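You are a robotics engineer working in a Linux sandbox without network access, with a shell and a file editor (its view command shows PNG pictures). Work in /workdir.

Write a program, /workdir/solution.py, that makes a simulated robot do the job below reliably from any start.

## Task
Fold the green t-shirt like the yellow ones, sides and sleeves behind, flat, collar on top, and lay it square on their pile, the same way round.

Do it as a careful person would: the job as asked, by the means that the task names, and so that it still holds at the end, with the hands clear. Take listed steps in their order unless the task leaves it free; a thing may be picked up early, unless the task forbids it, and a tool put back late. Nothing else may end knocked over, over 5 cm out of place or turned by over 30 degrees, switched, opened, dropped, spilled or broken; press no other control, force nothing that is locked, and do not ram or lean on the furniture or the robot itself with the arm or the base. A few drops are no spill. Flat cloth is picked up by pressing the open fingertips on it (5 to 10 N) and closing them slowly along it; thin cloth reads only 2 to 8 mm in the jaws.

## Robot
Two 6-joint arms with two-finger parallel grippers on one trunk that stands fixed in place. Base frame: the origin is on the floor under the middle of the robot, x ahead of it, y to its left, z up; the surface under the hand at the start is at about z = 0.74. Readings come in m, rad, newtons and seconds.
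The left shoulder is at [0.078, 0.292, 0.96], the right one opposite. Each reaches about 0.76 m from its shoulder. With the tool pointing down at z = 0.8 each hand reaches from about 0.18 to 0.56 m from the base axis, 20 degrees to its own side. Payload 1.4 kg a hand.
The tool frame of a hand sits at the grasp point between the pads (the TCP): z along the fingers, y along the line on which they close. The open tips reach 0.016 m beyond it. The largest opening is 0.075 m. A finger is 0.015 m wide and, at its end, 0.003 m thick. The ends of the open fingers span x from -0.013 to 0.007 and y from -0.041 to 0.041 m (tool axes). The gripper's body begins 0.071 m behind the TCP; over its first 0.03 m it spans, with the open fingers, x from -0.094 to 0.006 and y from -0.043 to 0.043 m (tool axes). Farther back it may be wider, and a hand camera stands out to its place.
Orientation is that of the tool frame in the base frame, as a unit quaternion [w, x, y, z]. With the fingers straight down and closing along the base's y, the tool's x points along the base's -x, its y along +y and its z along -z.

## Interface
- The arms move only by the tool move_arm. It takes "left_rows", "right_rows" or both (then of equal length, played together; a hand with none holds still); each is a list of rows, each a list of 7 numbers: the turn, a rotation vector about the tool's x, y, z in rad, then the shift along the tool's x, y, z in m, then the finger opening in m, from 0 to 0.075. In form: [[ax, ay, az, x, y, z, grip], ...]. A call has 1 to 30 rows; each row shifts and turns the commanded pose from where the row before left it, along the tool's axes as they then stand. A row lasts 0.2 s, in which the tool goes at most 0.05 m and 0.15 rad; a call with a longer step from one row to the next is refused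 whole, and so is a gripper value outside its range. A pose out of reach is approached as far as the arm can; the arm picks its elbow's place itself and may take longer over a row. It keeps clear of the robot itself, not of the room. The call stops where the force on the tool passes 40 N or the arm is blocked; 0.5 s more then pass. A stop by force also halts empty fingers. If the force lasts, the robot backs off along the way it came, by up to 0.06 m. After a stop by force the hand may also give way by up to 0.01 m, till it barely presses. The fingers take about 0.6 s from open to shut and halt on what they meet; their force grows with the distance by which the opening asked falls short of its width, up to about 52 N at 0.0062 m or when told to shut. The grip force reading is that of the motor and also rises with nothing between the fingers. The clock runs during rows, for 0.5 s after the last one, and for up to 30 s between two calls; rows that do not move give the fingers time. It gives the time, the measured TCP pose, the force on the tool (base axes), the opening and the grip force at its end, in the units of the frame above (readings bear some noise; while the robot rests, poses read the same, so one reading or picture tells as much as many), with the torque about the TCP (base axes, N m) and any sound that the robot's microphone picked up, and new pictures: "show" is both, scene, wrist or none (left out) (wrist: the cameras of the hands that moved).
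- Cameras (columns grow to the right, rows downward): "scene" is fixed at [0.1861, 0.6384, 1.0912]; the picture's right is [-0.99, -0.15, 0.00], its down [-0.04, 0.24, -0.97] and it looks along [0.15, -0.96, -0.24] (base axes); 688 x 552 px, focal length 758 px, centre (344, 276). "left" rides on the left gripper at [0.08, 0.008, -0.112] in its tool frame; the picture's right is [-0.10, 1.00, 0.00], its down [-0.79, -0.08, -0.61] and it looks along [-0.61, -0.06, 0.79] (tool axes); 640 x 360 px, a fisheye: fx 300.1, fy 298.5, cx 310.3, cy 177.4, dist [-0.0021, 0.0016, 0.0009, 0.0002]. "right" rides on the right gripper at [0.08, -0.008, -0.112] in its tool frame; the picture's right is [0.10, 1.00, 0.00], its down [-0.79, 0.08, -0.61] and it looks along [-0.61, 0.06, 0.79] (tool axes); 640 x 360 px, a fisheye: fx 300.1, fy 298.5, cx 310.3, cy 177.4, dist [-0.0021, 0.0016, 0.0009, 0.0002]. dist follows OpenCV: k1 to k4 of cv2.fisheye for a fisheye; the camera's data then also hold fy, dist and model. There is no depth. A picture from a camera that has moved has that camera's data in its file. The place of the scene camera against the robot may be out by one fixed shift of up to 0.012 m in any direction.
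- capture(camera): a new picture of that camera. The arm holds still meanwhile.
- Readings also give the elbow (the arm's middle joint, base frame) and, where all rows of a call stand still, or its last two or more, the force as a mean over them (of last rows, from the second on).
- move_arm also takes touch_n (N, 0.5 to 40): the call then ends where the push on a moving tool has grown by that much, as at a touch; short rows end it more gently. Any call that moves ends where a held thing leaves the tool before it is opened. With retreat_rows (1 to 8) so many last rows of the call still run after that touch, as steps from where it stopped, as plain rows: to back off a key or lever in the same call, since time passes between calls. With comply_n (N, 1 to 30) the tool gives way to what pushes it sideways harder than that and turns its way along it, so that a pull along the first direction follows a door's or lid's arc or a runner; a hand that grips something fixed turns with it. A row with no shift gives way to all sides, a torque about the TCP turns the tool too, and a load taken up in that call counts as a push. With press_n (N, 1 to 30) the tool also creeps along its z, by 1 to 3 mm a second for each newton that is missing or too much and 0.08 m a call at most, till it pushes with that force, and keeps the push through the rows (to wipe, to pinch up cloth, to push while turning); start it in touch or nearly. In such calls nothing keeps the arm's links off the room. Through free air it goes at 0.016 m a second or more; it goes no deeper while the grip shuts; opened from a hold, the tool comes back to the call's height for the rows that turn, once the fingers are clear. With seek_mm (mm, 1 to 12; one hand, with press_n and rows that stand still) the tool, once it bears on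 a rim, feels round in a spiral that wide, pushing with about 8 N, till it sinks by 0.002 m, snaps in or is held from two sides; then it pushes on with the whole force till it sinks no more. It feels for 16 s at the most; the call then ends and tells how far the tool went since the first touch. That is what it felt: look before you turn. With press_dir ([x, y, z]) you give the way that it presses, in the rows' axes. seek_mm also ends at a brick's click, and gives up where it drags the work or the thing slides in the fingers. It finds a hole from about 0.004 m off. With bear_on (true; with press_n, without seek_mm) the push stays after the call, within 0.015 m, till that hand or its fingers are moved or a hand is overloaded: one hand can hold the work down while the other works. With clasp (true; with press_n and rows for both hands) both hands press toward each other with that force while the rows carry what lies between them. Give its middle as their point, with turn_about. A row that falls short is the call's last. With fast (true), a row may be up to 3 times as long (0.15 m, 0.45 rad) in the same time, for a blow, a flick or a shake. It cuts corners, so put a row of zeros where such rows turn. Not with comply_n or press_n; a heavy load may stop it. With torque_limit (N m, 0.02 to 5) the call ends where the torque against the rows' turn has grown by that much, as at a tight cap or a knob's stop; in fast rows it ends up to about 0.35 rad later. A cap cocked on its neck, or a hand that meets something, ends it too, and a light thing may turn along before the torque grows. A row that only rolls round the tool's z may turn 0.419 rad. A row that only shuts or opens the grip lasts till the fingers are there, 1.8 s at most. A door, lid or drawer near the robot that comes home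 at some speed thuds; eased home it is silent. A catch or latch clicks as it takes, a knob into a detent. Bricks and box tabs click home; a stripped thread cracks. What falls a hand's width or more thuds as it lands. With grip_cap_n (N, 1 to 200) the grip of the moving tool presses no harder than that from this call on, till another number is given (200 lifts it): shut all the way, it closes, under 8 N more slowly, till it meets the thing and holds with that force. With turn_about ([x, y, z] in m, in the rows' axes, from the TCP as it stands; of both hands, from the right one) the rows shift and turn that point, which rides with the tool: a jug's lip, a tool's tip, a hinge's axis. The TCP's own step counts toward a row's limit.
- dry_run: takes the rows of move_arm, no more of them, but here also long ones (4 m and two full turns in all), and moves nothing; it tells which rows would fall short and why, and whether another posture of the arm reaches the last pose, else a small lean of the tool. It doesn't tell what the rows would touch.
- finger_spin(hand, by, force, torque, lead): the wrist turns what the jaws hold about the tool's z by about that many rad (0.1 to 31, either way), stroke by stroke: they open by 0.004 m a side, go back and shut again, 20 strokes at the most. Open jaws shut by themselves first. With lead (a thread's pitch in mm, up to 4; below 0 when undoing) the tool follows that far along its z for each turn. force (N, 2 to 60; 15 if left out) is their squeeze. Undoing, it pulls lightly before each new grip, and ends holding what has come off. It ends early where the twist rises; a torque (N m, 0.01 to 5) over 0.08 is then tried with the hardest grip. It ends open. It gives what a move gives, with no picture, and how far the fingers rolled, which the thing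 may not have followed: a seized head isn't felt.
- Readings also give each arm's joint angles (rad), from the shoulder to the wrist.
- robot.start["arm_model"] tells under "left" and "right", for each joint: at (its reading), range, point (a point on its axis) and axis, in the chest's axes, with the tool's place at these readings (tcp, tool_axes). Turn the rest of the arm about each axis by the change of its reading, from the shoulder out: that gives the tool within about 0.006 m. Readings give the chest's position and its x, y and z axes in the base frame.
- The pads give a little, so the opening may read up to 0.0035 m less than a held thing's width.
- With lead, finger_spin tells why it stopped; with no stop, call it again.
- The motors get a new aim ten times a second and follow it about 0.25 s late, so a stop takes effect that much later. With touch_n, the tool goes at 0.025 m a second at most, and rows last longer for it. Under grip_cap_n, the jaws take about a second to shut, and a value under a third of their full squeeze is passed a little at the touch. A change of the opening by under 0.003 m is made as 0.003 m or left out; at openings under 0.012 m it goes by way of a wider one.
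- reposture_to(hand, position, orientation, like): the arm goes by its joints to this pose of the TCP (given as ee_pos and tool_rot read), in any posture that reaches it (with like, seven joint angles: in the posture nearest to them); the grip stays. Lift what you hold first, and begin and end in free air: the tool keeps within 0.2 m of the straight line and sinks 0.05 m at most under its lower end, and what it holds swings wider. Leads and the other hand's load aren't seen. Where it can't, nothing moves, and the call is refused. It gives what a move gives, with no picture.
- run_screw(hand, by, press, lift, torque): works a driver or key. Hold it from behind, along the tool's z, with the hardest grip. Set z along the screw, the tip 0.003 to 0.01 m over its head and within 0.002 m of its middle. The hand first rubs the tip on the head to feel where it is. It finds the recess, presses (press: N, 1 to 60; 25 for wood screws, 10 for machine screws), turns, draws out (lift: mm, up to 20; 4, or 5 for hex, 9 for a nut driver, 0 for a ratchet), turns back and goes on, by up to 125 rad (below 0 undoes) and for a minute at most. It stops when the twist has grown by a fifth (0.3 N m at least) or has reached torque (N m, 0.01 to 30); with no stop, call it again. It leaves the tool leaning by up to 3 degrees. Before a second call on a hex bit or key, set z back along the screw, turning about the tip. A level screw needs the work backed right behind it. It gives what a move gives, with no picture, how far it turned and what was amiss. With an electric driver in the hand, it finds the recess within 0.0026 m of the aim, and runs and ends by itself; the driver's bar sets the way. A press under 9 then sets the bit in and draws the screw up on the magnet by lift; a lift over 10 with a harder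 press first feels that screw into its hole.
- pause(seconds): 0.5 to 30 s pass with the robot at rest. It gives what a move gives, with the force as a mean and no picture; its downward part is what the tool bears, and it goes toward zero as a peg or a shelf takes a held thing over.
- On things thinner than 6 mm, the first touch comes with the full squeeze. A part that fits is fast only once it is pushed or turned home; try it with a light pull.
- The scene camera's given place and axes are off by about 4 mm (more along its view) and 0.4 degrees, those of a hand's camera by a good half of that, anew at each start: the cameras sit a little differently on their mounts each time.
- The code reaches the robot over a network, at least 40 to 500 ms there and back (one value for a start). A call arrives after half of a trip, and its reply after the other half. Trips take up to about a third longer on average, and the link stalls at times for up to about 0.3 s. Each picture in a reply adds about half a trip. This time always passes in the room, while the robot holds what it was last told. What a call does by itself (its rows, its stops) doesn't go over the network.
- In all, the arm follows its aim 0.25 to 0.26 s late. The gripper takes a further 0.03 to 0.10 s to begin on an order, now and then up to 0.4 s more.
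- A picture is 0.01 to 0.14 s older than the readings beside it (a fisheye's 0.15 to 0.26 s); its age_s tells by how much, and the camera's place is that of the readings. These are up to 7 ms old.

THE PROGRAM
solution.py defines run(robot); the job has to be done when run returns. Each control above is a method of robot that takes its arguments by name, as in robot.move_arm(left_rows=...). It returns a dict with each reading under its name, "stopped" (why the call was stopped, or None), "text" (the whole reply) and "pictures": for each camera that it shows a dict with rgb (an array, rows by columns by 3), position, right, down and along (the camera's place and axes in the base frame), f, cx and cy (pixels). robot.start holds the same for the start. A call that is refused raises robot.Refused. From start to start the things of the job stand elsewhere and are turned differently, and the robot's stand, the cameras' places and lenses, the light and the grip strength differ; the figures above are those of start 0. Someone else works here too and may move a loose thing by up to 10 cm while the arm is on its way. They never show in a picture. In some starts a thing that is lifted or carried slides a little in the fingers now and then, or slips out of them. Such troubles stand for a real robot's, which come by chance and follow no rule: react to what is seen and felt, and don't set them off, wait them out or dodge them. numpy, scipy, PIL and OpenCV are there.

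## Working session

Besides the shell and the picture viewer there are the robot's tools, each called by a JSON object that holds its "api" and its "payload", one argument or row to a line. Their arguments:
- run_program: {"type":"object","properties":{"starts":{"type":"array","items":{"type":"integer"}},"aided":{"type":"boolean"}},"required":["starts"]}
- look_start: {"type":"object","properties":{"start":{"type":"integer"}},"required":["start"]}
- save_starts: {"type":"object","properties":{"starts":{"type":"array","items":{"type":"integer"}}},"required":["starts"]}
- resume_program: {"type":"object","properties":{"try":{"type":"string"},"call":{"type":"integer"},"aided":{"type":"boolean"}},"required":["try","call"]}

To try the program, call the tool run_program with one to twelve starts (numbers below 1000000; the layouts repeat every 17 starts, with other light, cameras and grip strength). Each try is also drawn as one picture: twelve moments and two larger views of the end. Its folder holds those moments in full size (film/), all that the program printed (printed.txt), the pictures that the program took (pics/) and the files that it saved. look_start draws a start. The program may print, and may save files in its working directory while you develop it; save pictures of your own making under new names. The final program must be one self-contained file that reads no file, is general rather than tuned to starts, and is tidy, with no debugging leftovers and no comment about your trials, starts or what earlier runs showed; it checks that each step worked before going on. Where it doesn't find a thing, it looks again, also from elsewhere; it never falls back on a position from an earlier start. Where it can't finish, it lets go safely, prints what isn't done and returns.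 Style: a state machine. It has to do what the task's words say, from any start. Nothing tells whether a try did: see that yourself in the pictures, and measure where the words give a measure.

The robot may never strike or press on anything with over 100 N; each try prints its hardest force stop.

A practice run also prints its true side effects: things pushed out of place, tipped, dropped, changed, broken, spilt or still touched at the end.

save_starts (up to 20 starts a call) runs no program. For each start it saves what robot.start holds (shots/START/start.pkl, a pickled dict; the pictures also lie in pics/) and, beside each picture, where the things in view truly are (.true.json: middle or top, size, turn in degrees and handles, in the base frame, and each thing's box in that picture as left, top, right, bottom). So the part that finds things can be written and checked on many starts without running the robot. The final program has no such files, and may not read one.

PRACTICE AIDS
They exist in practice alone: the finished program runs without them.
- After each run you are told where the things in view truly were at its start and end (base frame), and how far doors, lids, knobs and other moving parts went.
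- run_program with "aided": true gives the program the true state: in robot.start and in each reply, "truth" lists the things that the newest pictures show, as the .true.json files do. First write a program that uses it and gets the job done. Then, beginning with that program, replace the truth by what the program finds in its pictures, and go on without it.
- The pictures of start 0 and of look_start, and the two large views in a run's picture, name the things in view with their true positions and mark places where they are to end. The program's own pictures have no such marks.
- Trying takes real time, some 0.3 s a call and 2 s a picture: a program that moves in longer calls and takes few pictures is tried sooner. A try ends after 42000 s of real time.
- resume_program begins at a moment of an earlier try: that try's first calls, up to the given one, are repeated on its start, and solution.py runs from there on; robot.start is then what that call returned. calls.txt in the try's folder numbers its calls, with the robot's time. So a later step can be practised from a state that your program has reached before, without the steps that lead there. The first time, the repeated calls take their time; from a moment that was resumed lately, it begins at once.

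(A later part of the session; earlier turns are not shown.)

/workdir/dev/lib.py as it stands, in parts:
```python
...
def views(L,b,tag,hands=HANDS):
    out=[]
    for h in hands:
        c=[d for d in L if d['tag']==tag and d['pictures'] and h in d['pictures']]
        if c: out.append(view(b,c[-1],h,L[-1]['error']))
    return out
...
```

```bash
cd /workdir; grep -v "\.go \|RES.*cor" runs/014_start3170/say.txt | sed -n '/check_strip3/,$p' | cut -c1-200 | sed 's/shirt <[^>]*> neck <[^>]*>//; s/bulge.*//' | head -90
```

```text
47 check_strip3.views n=1 t=91.3 rt=1293 | l [437,135,969,-78,10,1] d[0,1,0] F[-1,1,-2] w=75.0/0 | r [437,-161,965,78,-10,0] d[1,-1,-3] F[3,1,1] w=75.0/0
  RES check_strip3.views <0.235,-0.018,1.9> 0.768 own [[14,-39,20],[19,49,17],[290,-50,14],[294,51,12],[383,-10,2]]
  KNOW  pack None pile <0.370,-0.425,-8.4> 
49 fold_half3.pinch.views n=1 t=95.1 rt=1303 | l [594,65,784,-61,1,30] d[2,2,2] F[0,0,1] w=45.9/0 | r [600,-83,785,66,-1,30] d[0,0,2] F[-5,-2,0] w=45.9/0
50 fold_half3.pinch.press n=3 t=96.6 rt=1315 | l [594,58,754,-60,0,31] d[1,2,2] F[0,0,1] w=45.9/0 | r [599,-79,754,66,0,31] d[-2,-1,2] F[0,-1,1] w=45.9/0
51 fold_half3.pinch.press n=5 t=98.4 rt=1354 | l [599,51,746,-60,0,32] d[6,-5,-6] F[-5,2,7] w=45.9/0 | r [606,-71,746,66,0,32] d[5,8,-6] F[-4,-3,7] w=45.9/1
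52 fold_half3.pinch.still n=1 t=100.0 rt=1395 | l [601,46,745,-60,0,33] d[5,-4,5] F[-5,2,5] w=3.1/51 | r [608,-67,746,66,0,33] d[3,5,6] F[-5,-2,5] w=2.5/51
53 fold_half3.carry n=5 t=102.0 rt=1445 | l [508,52,811,-69,5,34] d[-3,-1,-5] F[0,0,-1] w=3.4/51 | r [516,-80,812,72,-2,33] d[-3,-2,-4] F[2,1,0] w=2.5/51
54 fold_half3.carry n=4 t=103.8 rt=1486 | l [401,53,821,-80,10,35] d[-5,2,-6] F[2,-1,-2] w=3.1/51 | r [406,-82,821,82,-7,35] d[-6,-1,-5] F[2,2,-1] w=2.5/51
55 fold_half3.carry n=6 t=105.9 rt=1542 | l [271,49,765,-94,19,35] d[-4,1,-5] F[0,-1,2] w=3.1/51 | r [274,-85,765,95,-16,34] d[-7,-1,-5] F[1,0,1] w=2.5/51
56 fold_half3.release.still n=1 t=107.3 rt=1575 | l [275,47,766,-93,21,35] d[0,0,-4] F[1,0,0] w=24.2/0 | r [278,-83,767,95,-17,35] d[-3,1,-3] F[0,1,1] w=23.6/0
57 fold_half3.release n=3 t=108.8 rt=1607 | l [249,52,812,-95,21,37] d[6,-4,-1] F[0,1,-1] w=24.2/0 | r [251,-87,815,95,-20,36] d[4,6,1] F[0,0,0] w=23.6/0
  KNOW  pack <0.325,-0.016,182.0> pile <0.370,-0.425,-8.4> 
60 check_pack1.views n=1 t=114.3 rt=1630 | r [315,-435,1011,62,-12,-8] d[-3,-1,-5] F[-2,0,-2] w=75.0/0
  RES check_pack1.views <0.325,-0.016,182.0> 0.774 own [[104,44,21],[99,-51,19],[6,43,8],[16,-48,14],[88,9,6]]
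62 check_pack1.views n=1 t=118.2 rt=1640 | r [330,-383,1015,-106,11,-9] d[-1,-2,-2] F[2,-1,2] w=75.0/0
  RES check_pack1.views <0.325,-0.016,182.0> 0.774 own [[104,44,21],[99,-51,19],[6,43,8],[16,-48,14],[88,9,6]]
  KNOW  pack <0.325,-0.016,182.0> pile <0.370,-0.426,-8.5> 
64 check_pack1.views n=1 t=123.6 rt=1654 | r [316,-71,1025,130,-12,-8] d[2,1,3] F[-1,-2,0] w=75.0/0
  RES check_pack1.views <0.325,-0.016,182.0> 0.774 own [[104,44,21],[99,-51,19],[6,43,8],[16,-48,14],[88,9,6]]
66 check_pack1.views n=1 t=127.6 rt=1664 | r [273,-34,1022,-37,11,-9] d[2,0,2] F[2,1,1] w=75.0/0
  RES check_pack1.views <0.325,-0.016,182.0> 0.774 own [[104,44,21],[99,-51,19],[6,43,8],[16,-48,14],[88,9,6]]
  KNOW  pack <0.302,-0.023,-178.5> pile <0.370,-0.426,-8.5> 
68 tow1.pinch.views n=1 t=132.1 rt=1676 | r [384,59,791,118,1,9] d[1,2,1] F[-2,-3,1] w=52.1/0
69 tow1.pinch.press n=3 t=133.5 rt=1694 | r [389,60,756,120,0,8] d[1,0,2] F[-1,0,1] w=52.1/0
70 tow1.pinch.press n=5 t=135.3 rt=1746 | r [389,60,748,120,1,8] d[0,1,-5] F[-2,-1,8] w=52.1/1
71 tow1.pinch.still n=1 t=137.0 rt=1801 | r [388,56,748,120,1,7] d[-1,-4,3] F[0,1,12] w=6.2/35
72 tow1.carry n=14 t=141.2 rt=1918 | r [584,-150,764,50,-1,18] d[12,6,-2] F[-4,-1,1] w=5.6/33
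73 tow1.carry n=13 t=144.7 rt=2013 | r [487,-401,801,-11,11,10] d[9,2,-8] F[3,-2,-2] w=5.3/31
74 tow1.carry n=11 t=148.2 rt=2153 | r [279,-490,790,-57,15,8] d[14,3,-7] F[2,0,2] w=5.3/30
  KNOW  pack <0.363,-0.430,-368.4> pile <0.370,-0.426,-8.5> 
75 tow1.release.still n=1 t=149.5 rt=2256 | r [278,-491,789,-57,14,9] d[13,1,-8] F[0,0,0] w=34.7/0
76 tow1.release n=3 t=150.8 rt=2279 | r [258,-518,821,-58,12,9] d[14,-5,-11] F[1,0,-1] w=34.7/0
78 check_pile1.views n=1 t=154.0 rt=2287 | r [324,-435,1013,63,-12,-9] d[4,-1,-3] F[-1,-1,-1] w=74.7/0
  RES check_pile1.views <0.370,-0.430,-9.0> 0.814 own [[94,27,64],[85,-66,55],[2,34,50],[-6,-61,56],[68,-15,46]]
80 check_pile1.views n=1 t=158.0 rt=2296 | r [336,-381,1016,-105,11,-9] d[1,-1,-1] F[-1,1,-1] w=74.7/0
  RES check_pile1.views <0.370,-0.430,-9.0> 0.814 own [[94,27,64],[85,-66,55],[2,34,50],[-6,-61,56],[68,-15,46]]
  KNOW  pack <0.366,-0.439,-11.2> pile <0.370,-0.426,-8.5> 
82 nudge1.slide.press n=4 t=162.4 rt=2314 | r [364,-439,792,-11,0,-1] d[-2,1,1] F[0,0,2] w=74.7/0
83 nudge1.slide.press n=5 t=164.1 rt=2354 | r [364,-439,790,-11,0,-1] d[-2,1,-1] F[-1,0,4] w=74.7/0
84 nudge1.slide n=2 t=165.3 rt=2389 | r [367,-434,790,-7,-2,-1] d[-3,-7,3] F[1,-3,7] w=74.4/0
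85 nudge1.slide.rise n=2 t=166.4 rt=2415 | r [370,-437,827,-8,-1,1] d[3,-3,-2] F[0,0,-1] w=74.7/0
87 check_pile2.views n=1 t=169.0 rt=2421 | r [314,-435,1021,64,-12,-10] d[0,-1,1] F[-1,1,0] w=74.7/0
  RES check_pile2.views <0.370,-0.430,-9.0> 0.813 own [[94,28,64],[85,-66,55],[3,34,49],[-5,-60,55],[69,-14,46]]
89 check_pile2.views n=1 t=173.0 rt=2429 | r [331,-382,1020,-104,11,-8] d[-1,-1,1] F[0,1,0] w=74.7/0
  RES check_pile2.views <0.370,-0.430,-9.0> 0.813 own [[94,28,64],[85,-66,55],[3,34,49],[-5,-60,55],[69,-14,46]]
  KNOW  pack <0.366,-0.438,-11.4> pile <0.370,-0.426,-8.5> 
91 nudge2.slide.press n=3 t=177.4 rt=2444 | r [362,-435,794,-11,1,-1] d[-4,3,3] F[-1,0,2] w=74.7/0
92 nudge2.slide.press n=5 t=179.2 rt=2482 | r [361,-435,791,-11,1,-1] d[-5,3,0] F[0,0,4] w=74.7/0
93 nudge2.slide n=1 t=180.1 rt=2506 | r [364,-430,789,-8,-1,-1] d[-5,-4,2] F[1,-4,6] w=74.4/0
94 nudge2.slide.rise n=2 t=181.1 rt=2533 | r [366,-432,828,-8,-1,0] d[2,-2,-1] F[0,1,-1] w=74.7/0
96 check_pile3.views n=1 t=183.7 rt=2541 | r [314,-436,1021,63,-12,-9] d[0,-2,2] F[-1,0,0] w=74.7/0
  RES check_pile3.views <0.370,-0.430,-9.0> 0.813 own [[94,28,64],[85,-66,55],[3,34,49],[-5,-60,55],[69,-13,46]]
98 check_pile3.views n=1 t=187.7 rt=2550 | r [331,-382,1021,-105,11,-9] d[-1,-1,1] F[2,0,1] w=74.7/0
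  RES check_pile3.views <0.370,-0.430,-9.0> 0.813 own [[94,28,64],[85,-66,55],[3,34,49],[-5,-60,55],[69,-13,46]]
  KNOW  pack <0.367,-0.438,-11.7> pile <0.370,-0.426,-8.5> 
100 nudge3.slide.press n=4 t=192.1 rt=2567 | r [363,-436,794,-11,0,-1] d[-3,2,3] F[0,1,2] w=74.7/0
101 nudge3.slide.press n=5 t=193.8 rt=2606 | r [363,-436,790,-11,0,-1] d[-3,1,-1] F[0,1,5] w=74.7/0
102 nudge3.slide n=1 t=194.7 rt=2628 | r [366,-431,790,-8,-1,-1] d[-4,-5,3] F[1,-3,6] w=74.4/0
103 nudge3.slide.rise n=2 t=195.8 rt=2654 | r [369,-432,830,-8,-1,0] d[3,-1,0] F[0,0,-1] w=74.7/0
105 check_pile4.views n=1 t=198.4 rt=2662 | r [313,-435,1018,63,-12,-10] d[-1,-1,0] F[1,-1,-1] w=74.7/0
  RES check_pile4.views <0.370,-0.430,-9.0> 0.813 own [[95,30,64],[85,-66,55],[3,35,49],[-3,-59,55],[70,-11,46]]
107 check_pile4.views n=1 t=202.3 rt=2669 | r [331,-381,1022,-104,11,-9] d[-1,0,1] F[0,0,0] w=74.7/0
  RES check_pile4.views <0.370,-0.430,-9.0> 0.813 own [[95,30,64],[85,-66,55],[3,35,49],[-3,-59,55],[70,-11,46]]
  KNOW  pack <0.367,-0.438,-11.2> pile <0.370,-0.426,-8.5> 
109 nudge4.slide.press n=4 t=206.7 rt=2683 | r [364,-436,793,-10,1,0] d[-3,1,2] F[-1,0,1] w=74.7/0
110 nudge4.slide.press n=5 t=208.5 rt=2718 | r [363,-436,790,-10,1,-1] d[-4,1,-1] F[0,0,4] w=74.7/0
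111 nudge4.slide n=1 t=209.4 rt=2739 | r [366,-432,789,-8,-1,-1] d[-4,-6,2] F[2,-3,8] w=74.4/0
112 nudge4.slide.rise n=2 t=210.5 rt=2764 | r [368,-435,828,-8,-1,1] d[2,-3,-1] F[0,-1,-1] w=74.7/0
114 check_pile5.views n=1 t=213.0 rt=2771 | r [312,-435,1020,64,-12,-10] d[-1,0,1] F[0,-1,0] w=74.7/0
  RES check_pile5.views <0.370,-0.430,-9.0> 0.813 own [[95,30,64],[85,-66,55],[3,35,49],[-3,-59,55],[70,-11,46]]
116 check_pile5.views n=1 t=217.0 rt=2778 | r [329,-383,1021,-104,11,-9] d[-2,-2,1] F[-1,1,-1] w=74.7/0
  RES check_pile5.views <0.370,-0.430,-9.0> 0.813 own [[95,30,64],[85,-66,55],[3,35,49],[-3,-59,55],[70,-11,46]]
PRINT Not done: gave up at the step 'nudge' (the cloth's edge is not where it was).
  KNOW  pack <0.367,-0.437,-11.1> pile <0.370,-0.426,-8.5> 
117  n=7 t=220.0 rt=2783 | l [355,329,927,0,-1,-1] d[-5,0,-3] F[-2,0,-1] w=75.0/0 | r [356,-324,934,-3,1,-1] d[-4,6,4] F[-1,0,0] w=74.7/0
```

```bash
cd /workdir/dev; export OMP_NUM_THREADS=1; sed -i "s/c=\[d for d in L if d\['tag'\]==tag and/c=[d for d in L if re.fullmatch(tag,d['tag']) and/" tags.py lib.py; python tags.py 6 250 014 3097,3170,3224,3263 "check_pack1.views#2/right/150,0,470,300" "check_pack1.views#3/right/150,0,470,300" "check_pile1.views#0/right/150,0,470,300" "check_pile1.views#1/right/150,0,470,300" "check_pile2.views#1/right/150,0,470,300" "check_pile5.views#1/right/150,0,470,300"
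```

```text
(1596, 1000)
```

View /workdir/dev/v.png

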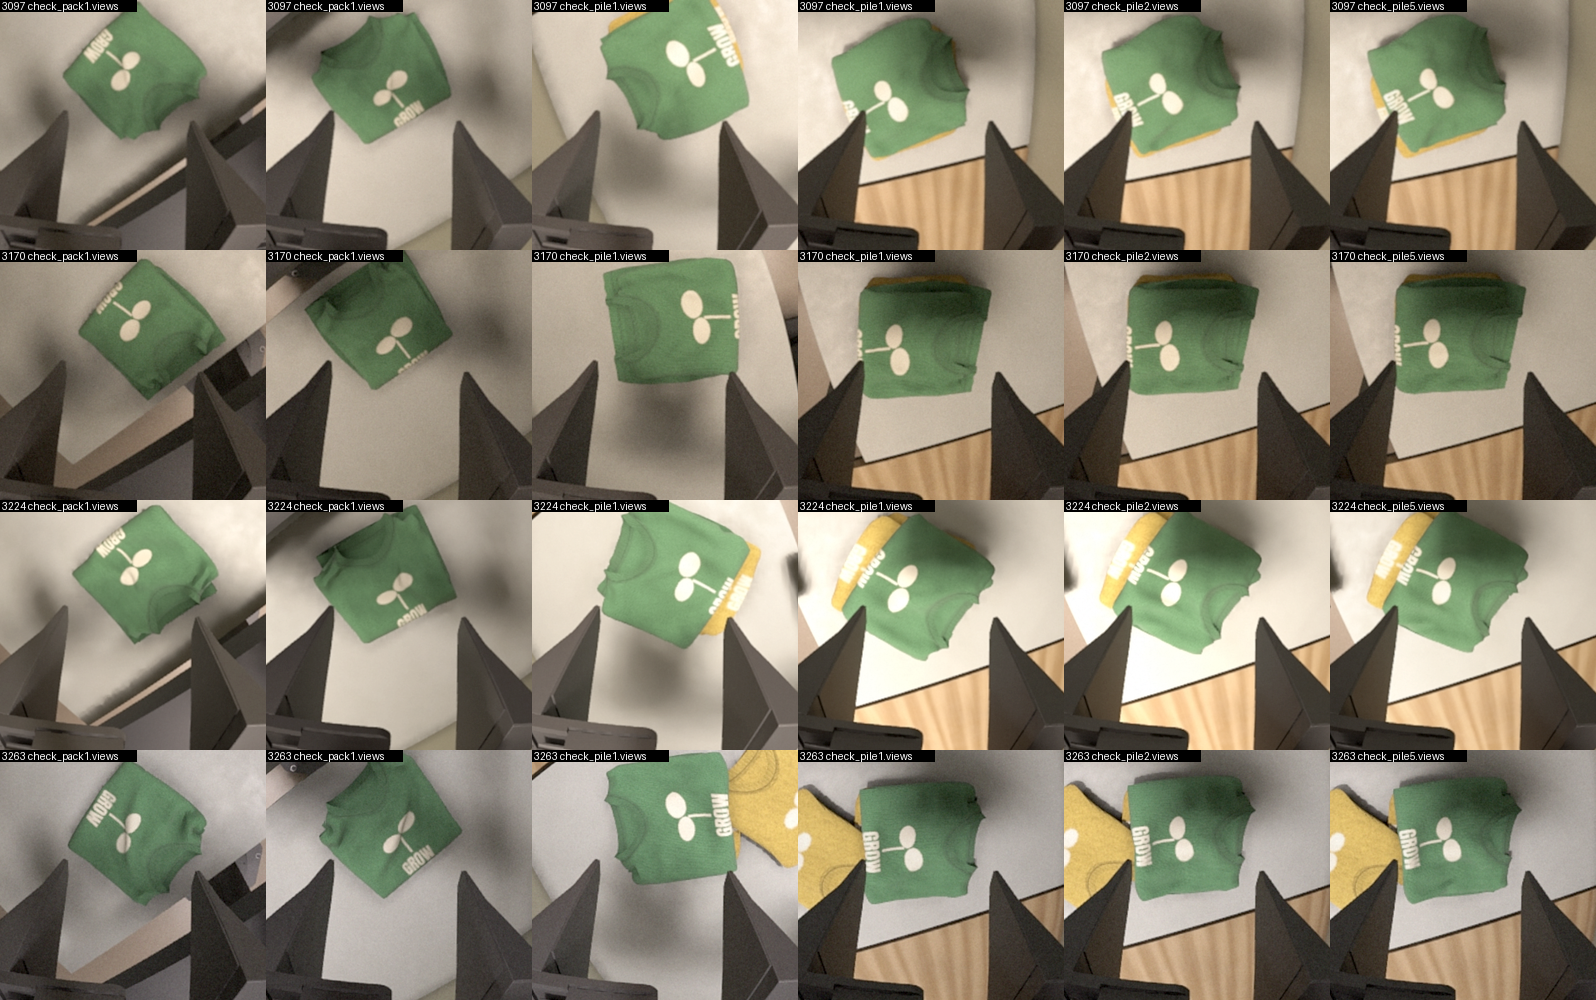

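```bash
cd /workdir; for k in 3097 3224 3263; do grep "tow1\.\(carry\|pinch.still\|release\)\|nudge.\.slide \|RES check_pile.*own" runs/014_start$k/say.txt | uniq | cut -c1-150; done; cd dev; export OMP_NUM_THREADS=1; python tags.py 4 225 014 3097,3170,3224,3263 "tow1.pinch.still/right" "tow1.carry#0/right" "tow1.carry#1/right" "tow1.carry#2/right"; O=v2 python tags.py 4 225 014 3097,3170,3224,3263 "fold_half..carry#1/scene" "tow1.carry#0/scene" "tow1.carry#1/scene" "tow1.carry#2/scene"
```

```text
65 tow1.pinch.still n=1 t=122.2 rt=1567 | r [412,74,749,115,1,11] d[-3,-1,4] F[-2,-4,9] w=5.0/52
66 tow1.carry n=14 t=126.2 rt=1701 | r [612,-117,766,50,-21,22] d[6,4,1] F[-3,-2,0] w=4.8/52
67 tow1.carry n=13 t=129.6 rt=1796 | r [576,-374,801,0,2,16] d[2,1,-8] F[0,0,-1] w=4.8/52
68 tow1.carry n=11 t=132.6 rt=1893 | r [422,-534,792,-38,11,11] d[0,6,-5] F[2,0,1] w=4.8/52
69 tow1.release.still n=1 t=133.8 rt=1927 | r [423,-536,792,-38,10,11] d[1,4,-5] F[-1,2,0] w=34.8/0
70 tow1.release n=3 t=135.1 rt=1954 | r [403,-570,826,-39,10,12] d[2,-1,-8] F[-1,1,-2] w=34.8/0
  RES check_pile1.views <0.470,-0.476,10.0> 0.813 own [[88,55,50],[85,-14,49],[19,22,48],[12,73,52],[95,41,50]]
78 nudge1.slide n=2 t=149.9 rt=2079 | r [493,-435,789,14,-1,-1] d[-3,-5,2] F[-5,0,3] w=74.8/0
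  RES check_pile2.views <0.470,-0.476,10.0> 0.811 own [[91,57,49],[85,-14,50],[23,22,45],[13,75,50],[102,44,47]]
87 nudge2.slide n=2 t=164.7 rt=2334 | r [492,-434,789,14,0,-1] d[-5,-4,3] F[-5,0,3] w=74.8/0
  RES check_pile3.views <0.470,-0.476,10.0> 0.813 own [[91,57,49],[86,-14,50],[26,24,46],[13,76,50],[105,44,44]]
96 nudge3.slide n=2 t=179.1 rt=2470 | r [491,-434,789,14,-1,-1] d[-5,-4,3] F[-5,0,3] w=74.8/0
  RES check_pile4.views <0.470,-0.476,10.0> 0.814 own [[91,58,48],[86,-14,50],[27,24,46],[15,77,49],[106,44,41]]
105 nudge4.slide n=2 t=193.6 rt=2612 | r [491,-432,788,14,0,-2] d[-6,-3,3] F[-4,-1,2] w=74.6/0
  RES check_pile5.views <0.470,-0.476,10.0> 0.814 own [[91,58,48],[86,-14,50],[28,25,46],[15,78,49],[106,45,40]]
71 tow1.pinch.still n=1 t=147.7 rt=1788 | r [411,66,746,118,0,9] d[2,-2,4] F[1,0,10] w=3.4/52
72 tow1.carry n=17 t=152.6 rt=1916 | r [630,-186,764,41,-20,25] d[13,6,-1] F[-4,-2,0] w=3.0/52
73 tow1.carry n=15 t=156.7 rt=2012 | r [499,-468,797,-21,4,11] d[5,2,-12] F[3,-2,-1] w=2.9/52
74 tow1.carry n=13 t=160.5 rt=2113 | r [248,-468,790,-83,8,8] d[13,-1,-7] F[2,-1,1] w=2.9/52
75 tow1.release.still n=1 t=162.0 rt=2260 | r [246,-468,789,-84,8,8] d[11,-1,-8] F[0,1,1] w=34.8/0
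76 tow1.release n=3 t=163.4 rt=2286 | r [218,-478,822,-85,7,9] d[11,-7,-10] F[0,1,-2] w=34.8/0
  RES check_pile1.views <0.333,-0.458,-46.0> 0.816 own [[124,44,28],[115,-40,44],[39,32,46],[52,2,49],[110,-2,42]]
84 nudge1.slide n=2 t=179.0 rt=2391 | r [372,-463,788,-36,-1,1] d[3,-8,4] F[0,-6,9] w=74.5/0
  RES check_pile2.views <0.333,-0.458,-46.0> 0.816 own [[124,49,29],[116,-38,43],[38,35,46],[53,9,49],[110,5,41]]
93 nudge2.slide n=2 t=195.2 rt=2542 | r [369,-461,788,-36,-1,0] d[0,-6,3] F[0,-6,10] w=74.5/0
  RES check_pile3.views <0.333,-0.458,-46.0> 0.816 own [[124,49,29],[115,-38,43],[38,35,46],[54,9,48],[109,7,41]]
102 nudge3.slide n=2 t=211.2 rt=2687 | r [367,-460,788,-35,-1,1] d[-1,-6,2] F[-1,-5,10] w=74.5/0
  RES check_pile4.views <0.333,-0.458,-46.0> 0.816 own [[123,51,30],[115,-36,42],[38,37,46],[53,12,49],[109,10,41]]
111 nudge4.slide n=2 t=227.5 rt=2817 | r [371,-462,787,-36,-1,1] d[2,-7,2] F[2,-5,10] w=74.5/0
  RES check_pile5.views <0.333,-0.458,-46.0> 0.815 own [[123,51,30],[115,-36,42],[38,37,46],[54,12,49],[109,11,41]]
65 tow1.pinch.still n=1 t=130.6 rt=1687 | r [406,88,753,129,1,7] d[2,-2,5] F[-3,-4,6] w=7.0/15
66 tow1.carry n=16 t=135.4 rt=1815 | r [654,-137,770,53,-14,25] d[10,5,5] F[-5,-1,1] w=6.1/11
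67 tow1.carry n=15 t=139.4 rt=1915 | r [597,-444,802,-2,4,18] d[3,1,-7] F[5,-2,-1] w=5.8/9
68 tow1.carry n=13 t=143.1 rt=2010 | r [371,-560,797,-53,11,15] d[12,2,0] F[2,-2,2] w=5.8/9
69 tow1.release.still n=1 t=144.4 rt=2042 | r [367,-561,796,-54,11,14] d[9,1,-1] F[1,-1,0] w=34.7/0
70 tow1.release n=3 t=146.0 rt=2069 | r [341,-581,833,-55,10,14] d[8,0,-5] F[1,0,-2] w=34.7/0
  RES check_pile1.views <0.292,-0.473,-58.0> 0.801 own [[153,206,29],[206,148,28],[155,142,25],[144,158,26],[181,199,23]]
80 nudge1.slide n=2 t=164.1 rt=2288 | r [474,-495,771,-4,-1,0] d[-1,-2,-1] F[-4,2,2] w=74.6/0
  RES check_pile2.views <0.292,-0.473,-58.0> 0.8 own [[152,209,29],[206,148,28],[154,150,25],[142,163,26],[176,208,22]]
91 nudge2.slide n=2 t=182.5 rt=2387 | r [473,-493,771,-6,0,0] d[-2,-1,-2] F[1,0,1] w=74.6/0
  RES check_pile3.views <0.292,-0.473,-58.0> 0.8 own [[152,209,29],[206,148,28],[155,151,25],[142,163,26],[174,209,22]]
100 nudge3.slide n=2 t=197.9 rt=2448 | r [475,-492,782,-4,0,0] d[0,0,-1] F[-4,2,0] w=74.6/0
  RES check_pile4.views <0.292,-0.473,-58.0> 0.8 own [[152,209,29],[206,148,28],[155,151,25],[142,163,26],[174,209,22]]
111 nudge4.slide n=2 t=216.5 rt=2540 | r [472,-495,770,-4,0,0] d[-3,-3,-1] F[1,-3,2] w=74.6/0
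  RES check_pile5.views <0.292,-0.473,-58.0> 0.8 own [[151,210,29],[206,148,28],[154,152,25],[141,164,26],[174,211,22]]
(1600, 900)
(1600, 900)
```

View /workdir/dev/v.png

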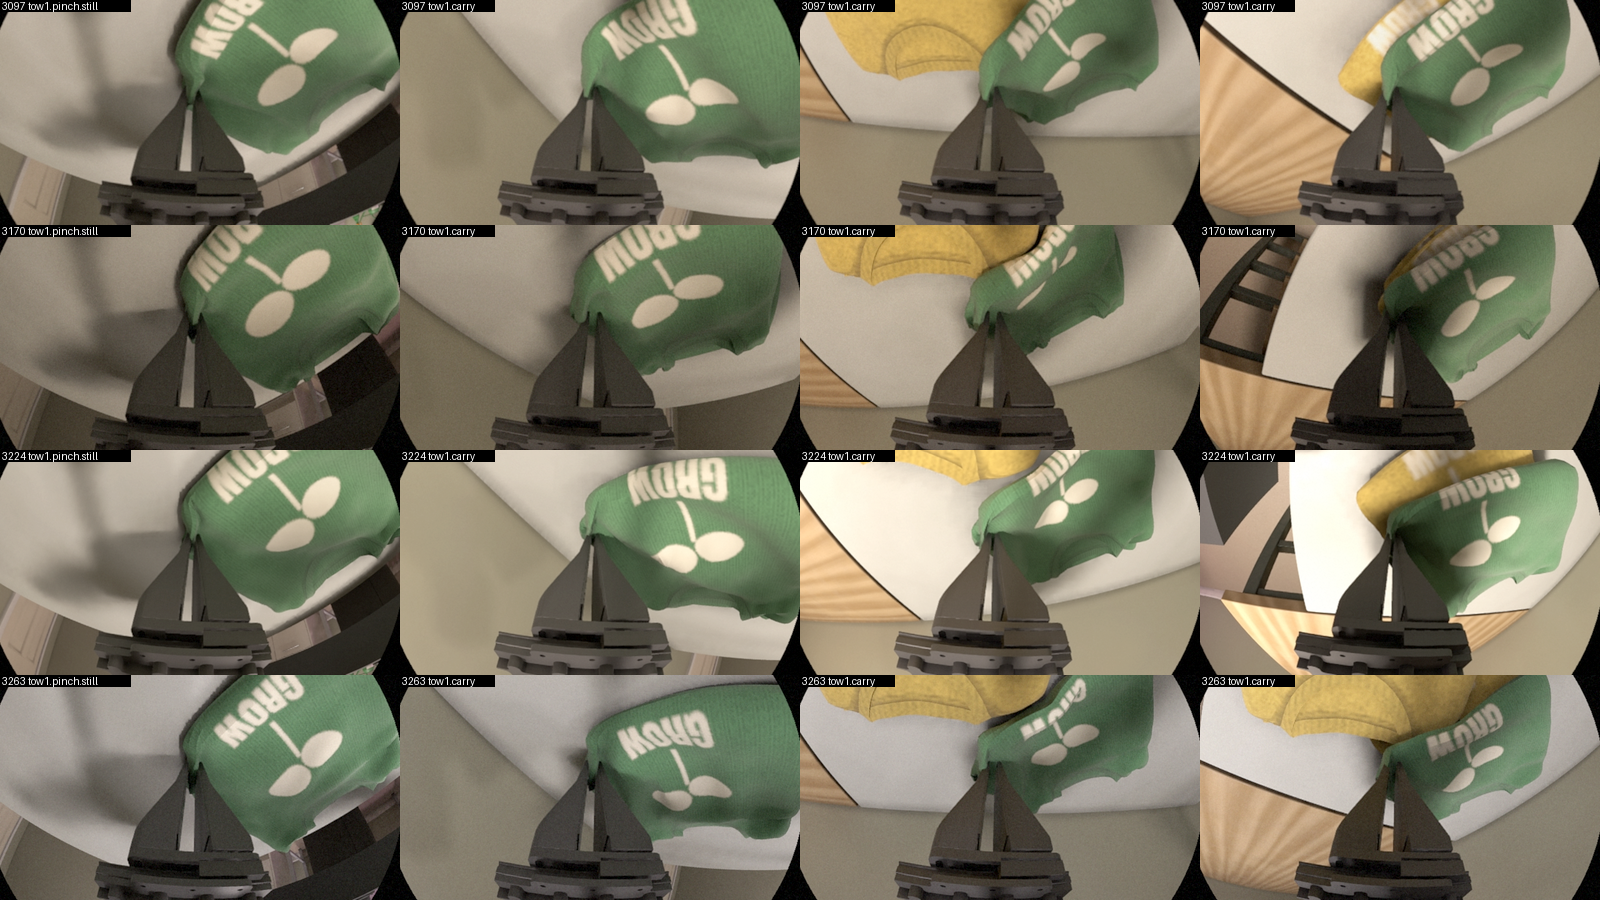

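View /workdir/dev/v2.png

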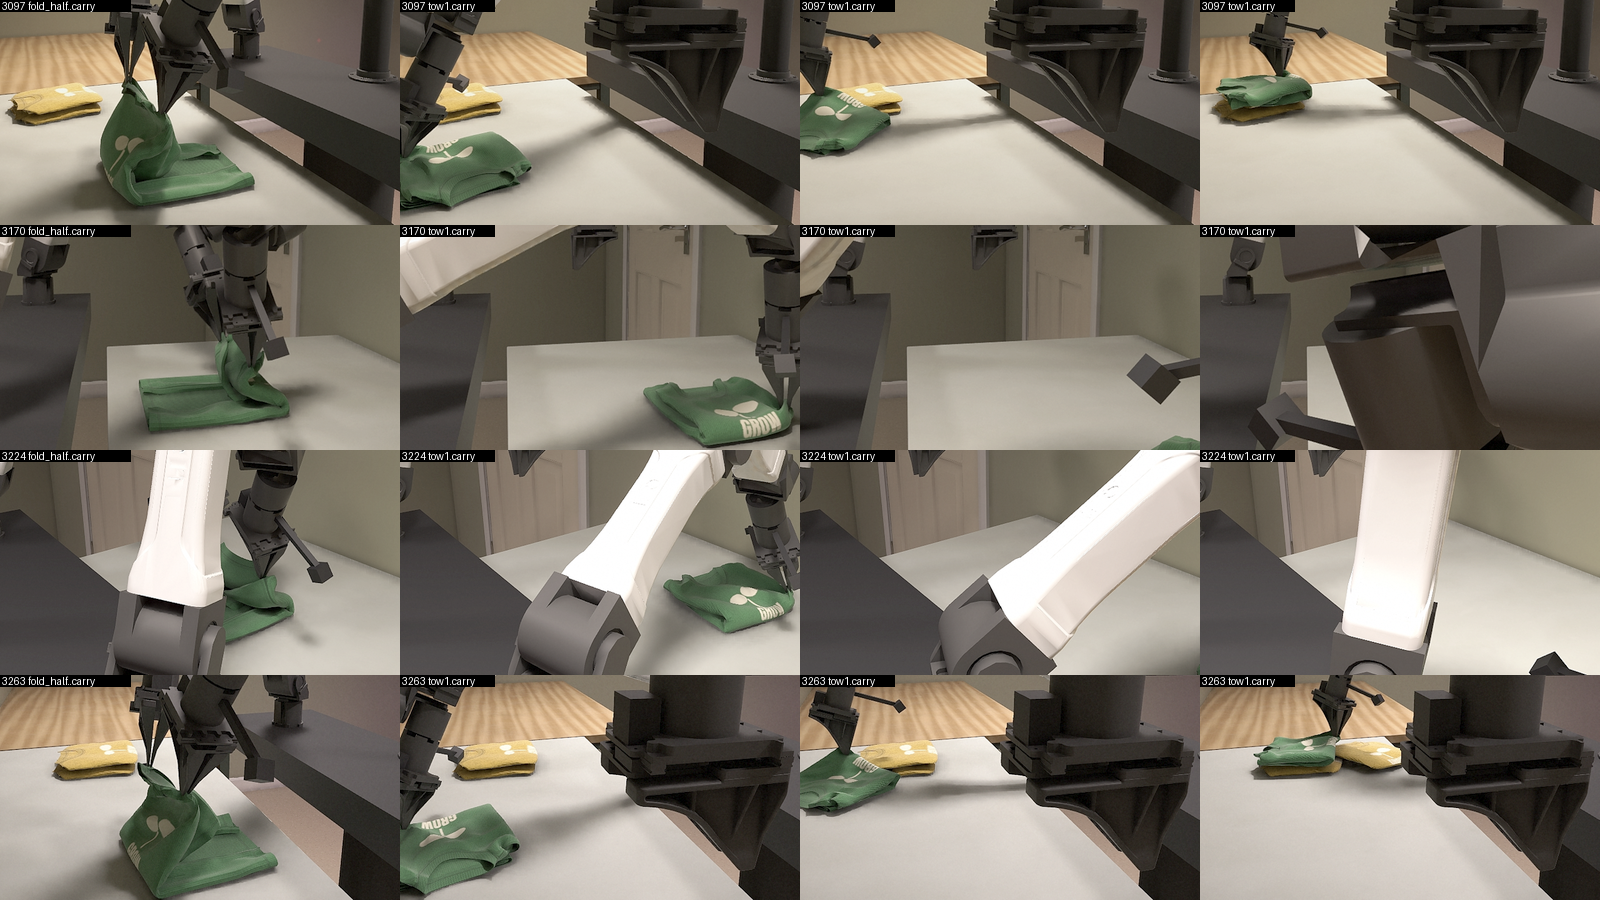

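```bash
cd /workdir/dev; export OMP_NUM_THREADS=1; python tags.py 4 225 014 3060,3079,3133,3244,3170,3263 "fold_half1.pinch.views/left" "fold_half1.pinch.views/right"; O=v2 python top.py 6 014 all 0.19,0.68,-0.15,0.19,0.0013 "check_strip1.views"
```

```text
(1600, 675)
(754, 1572, 3)
```

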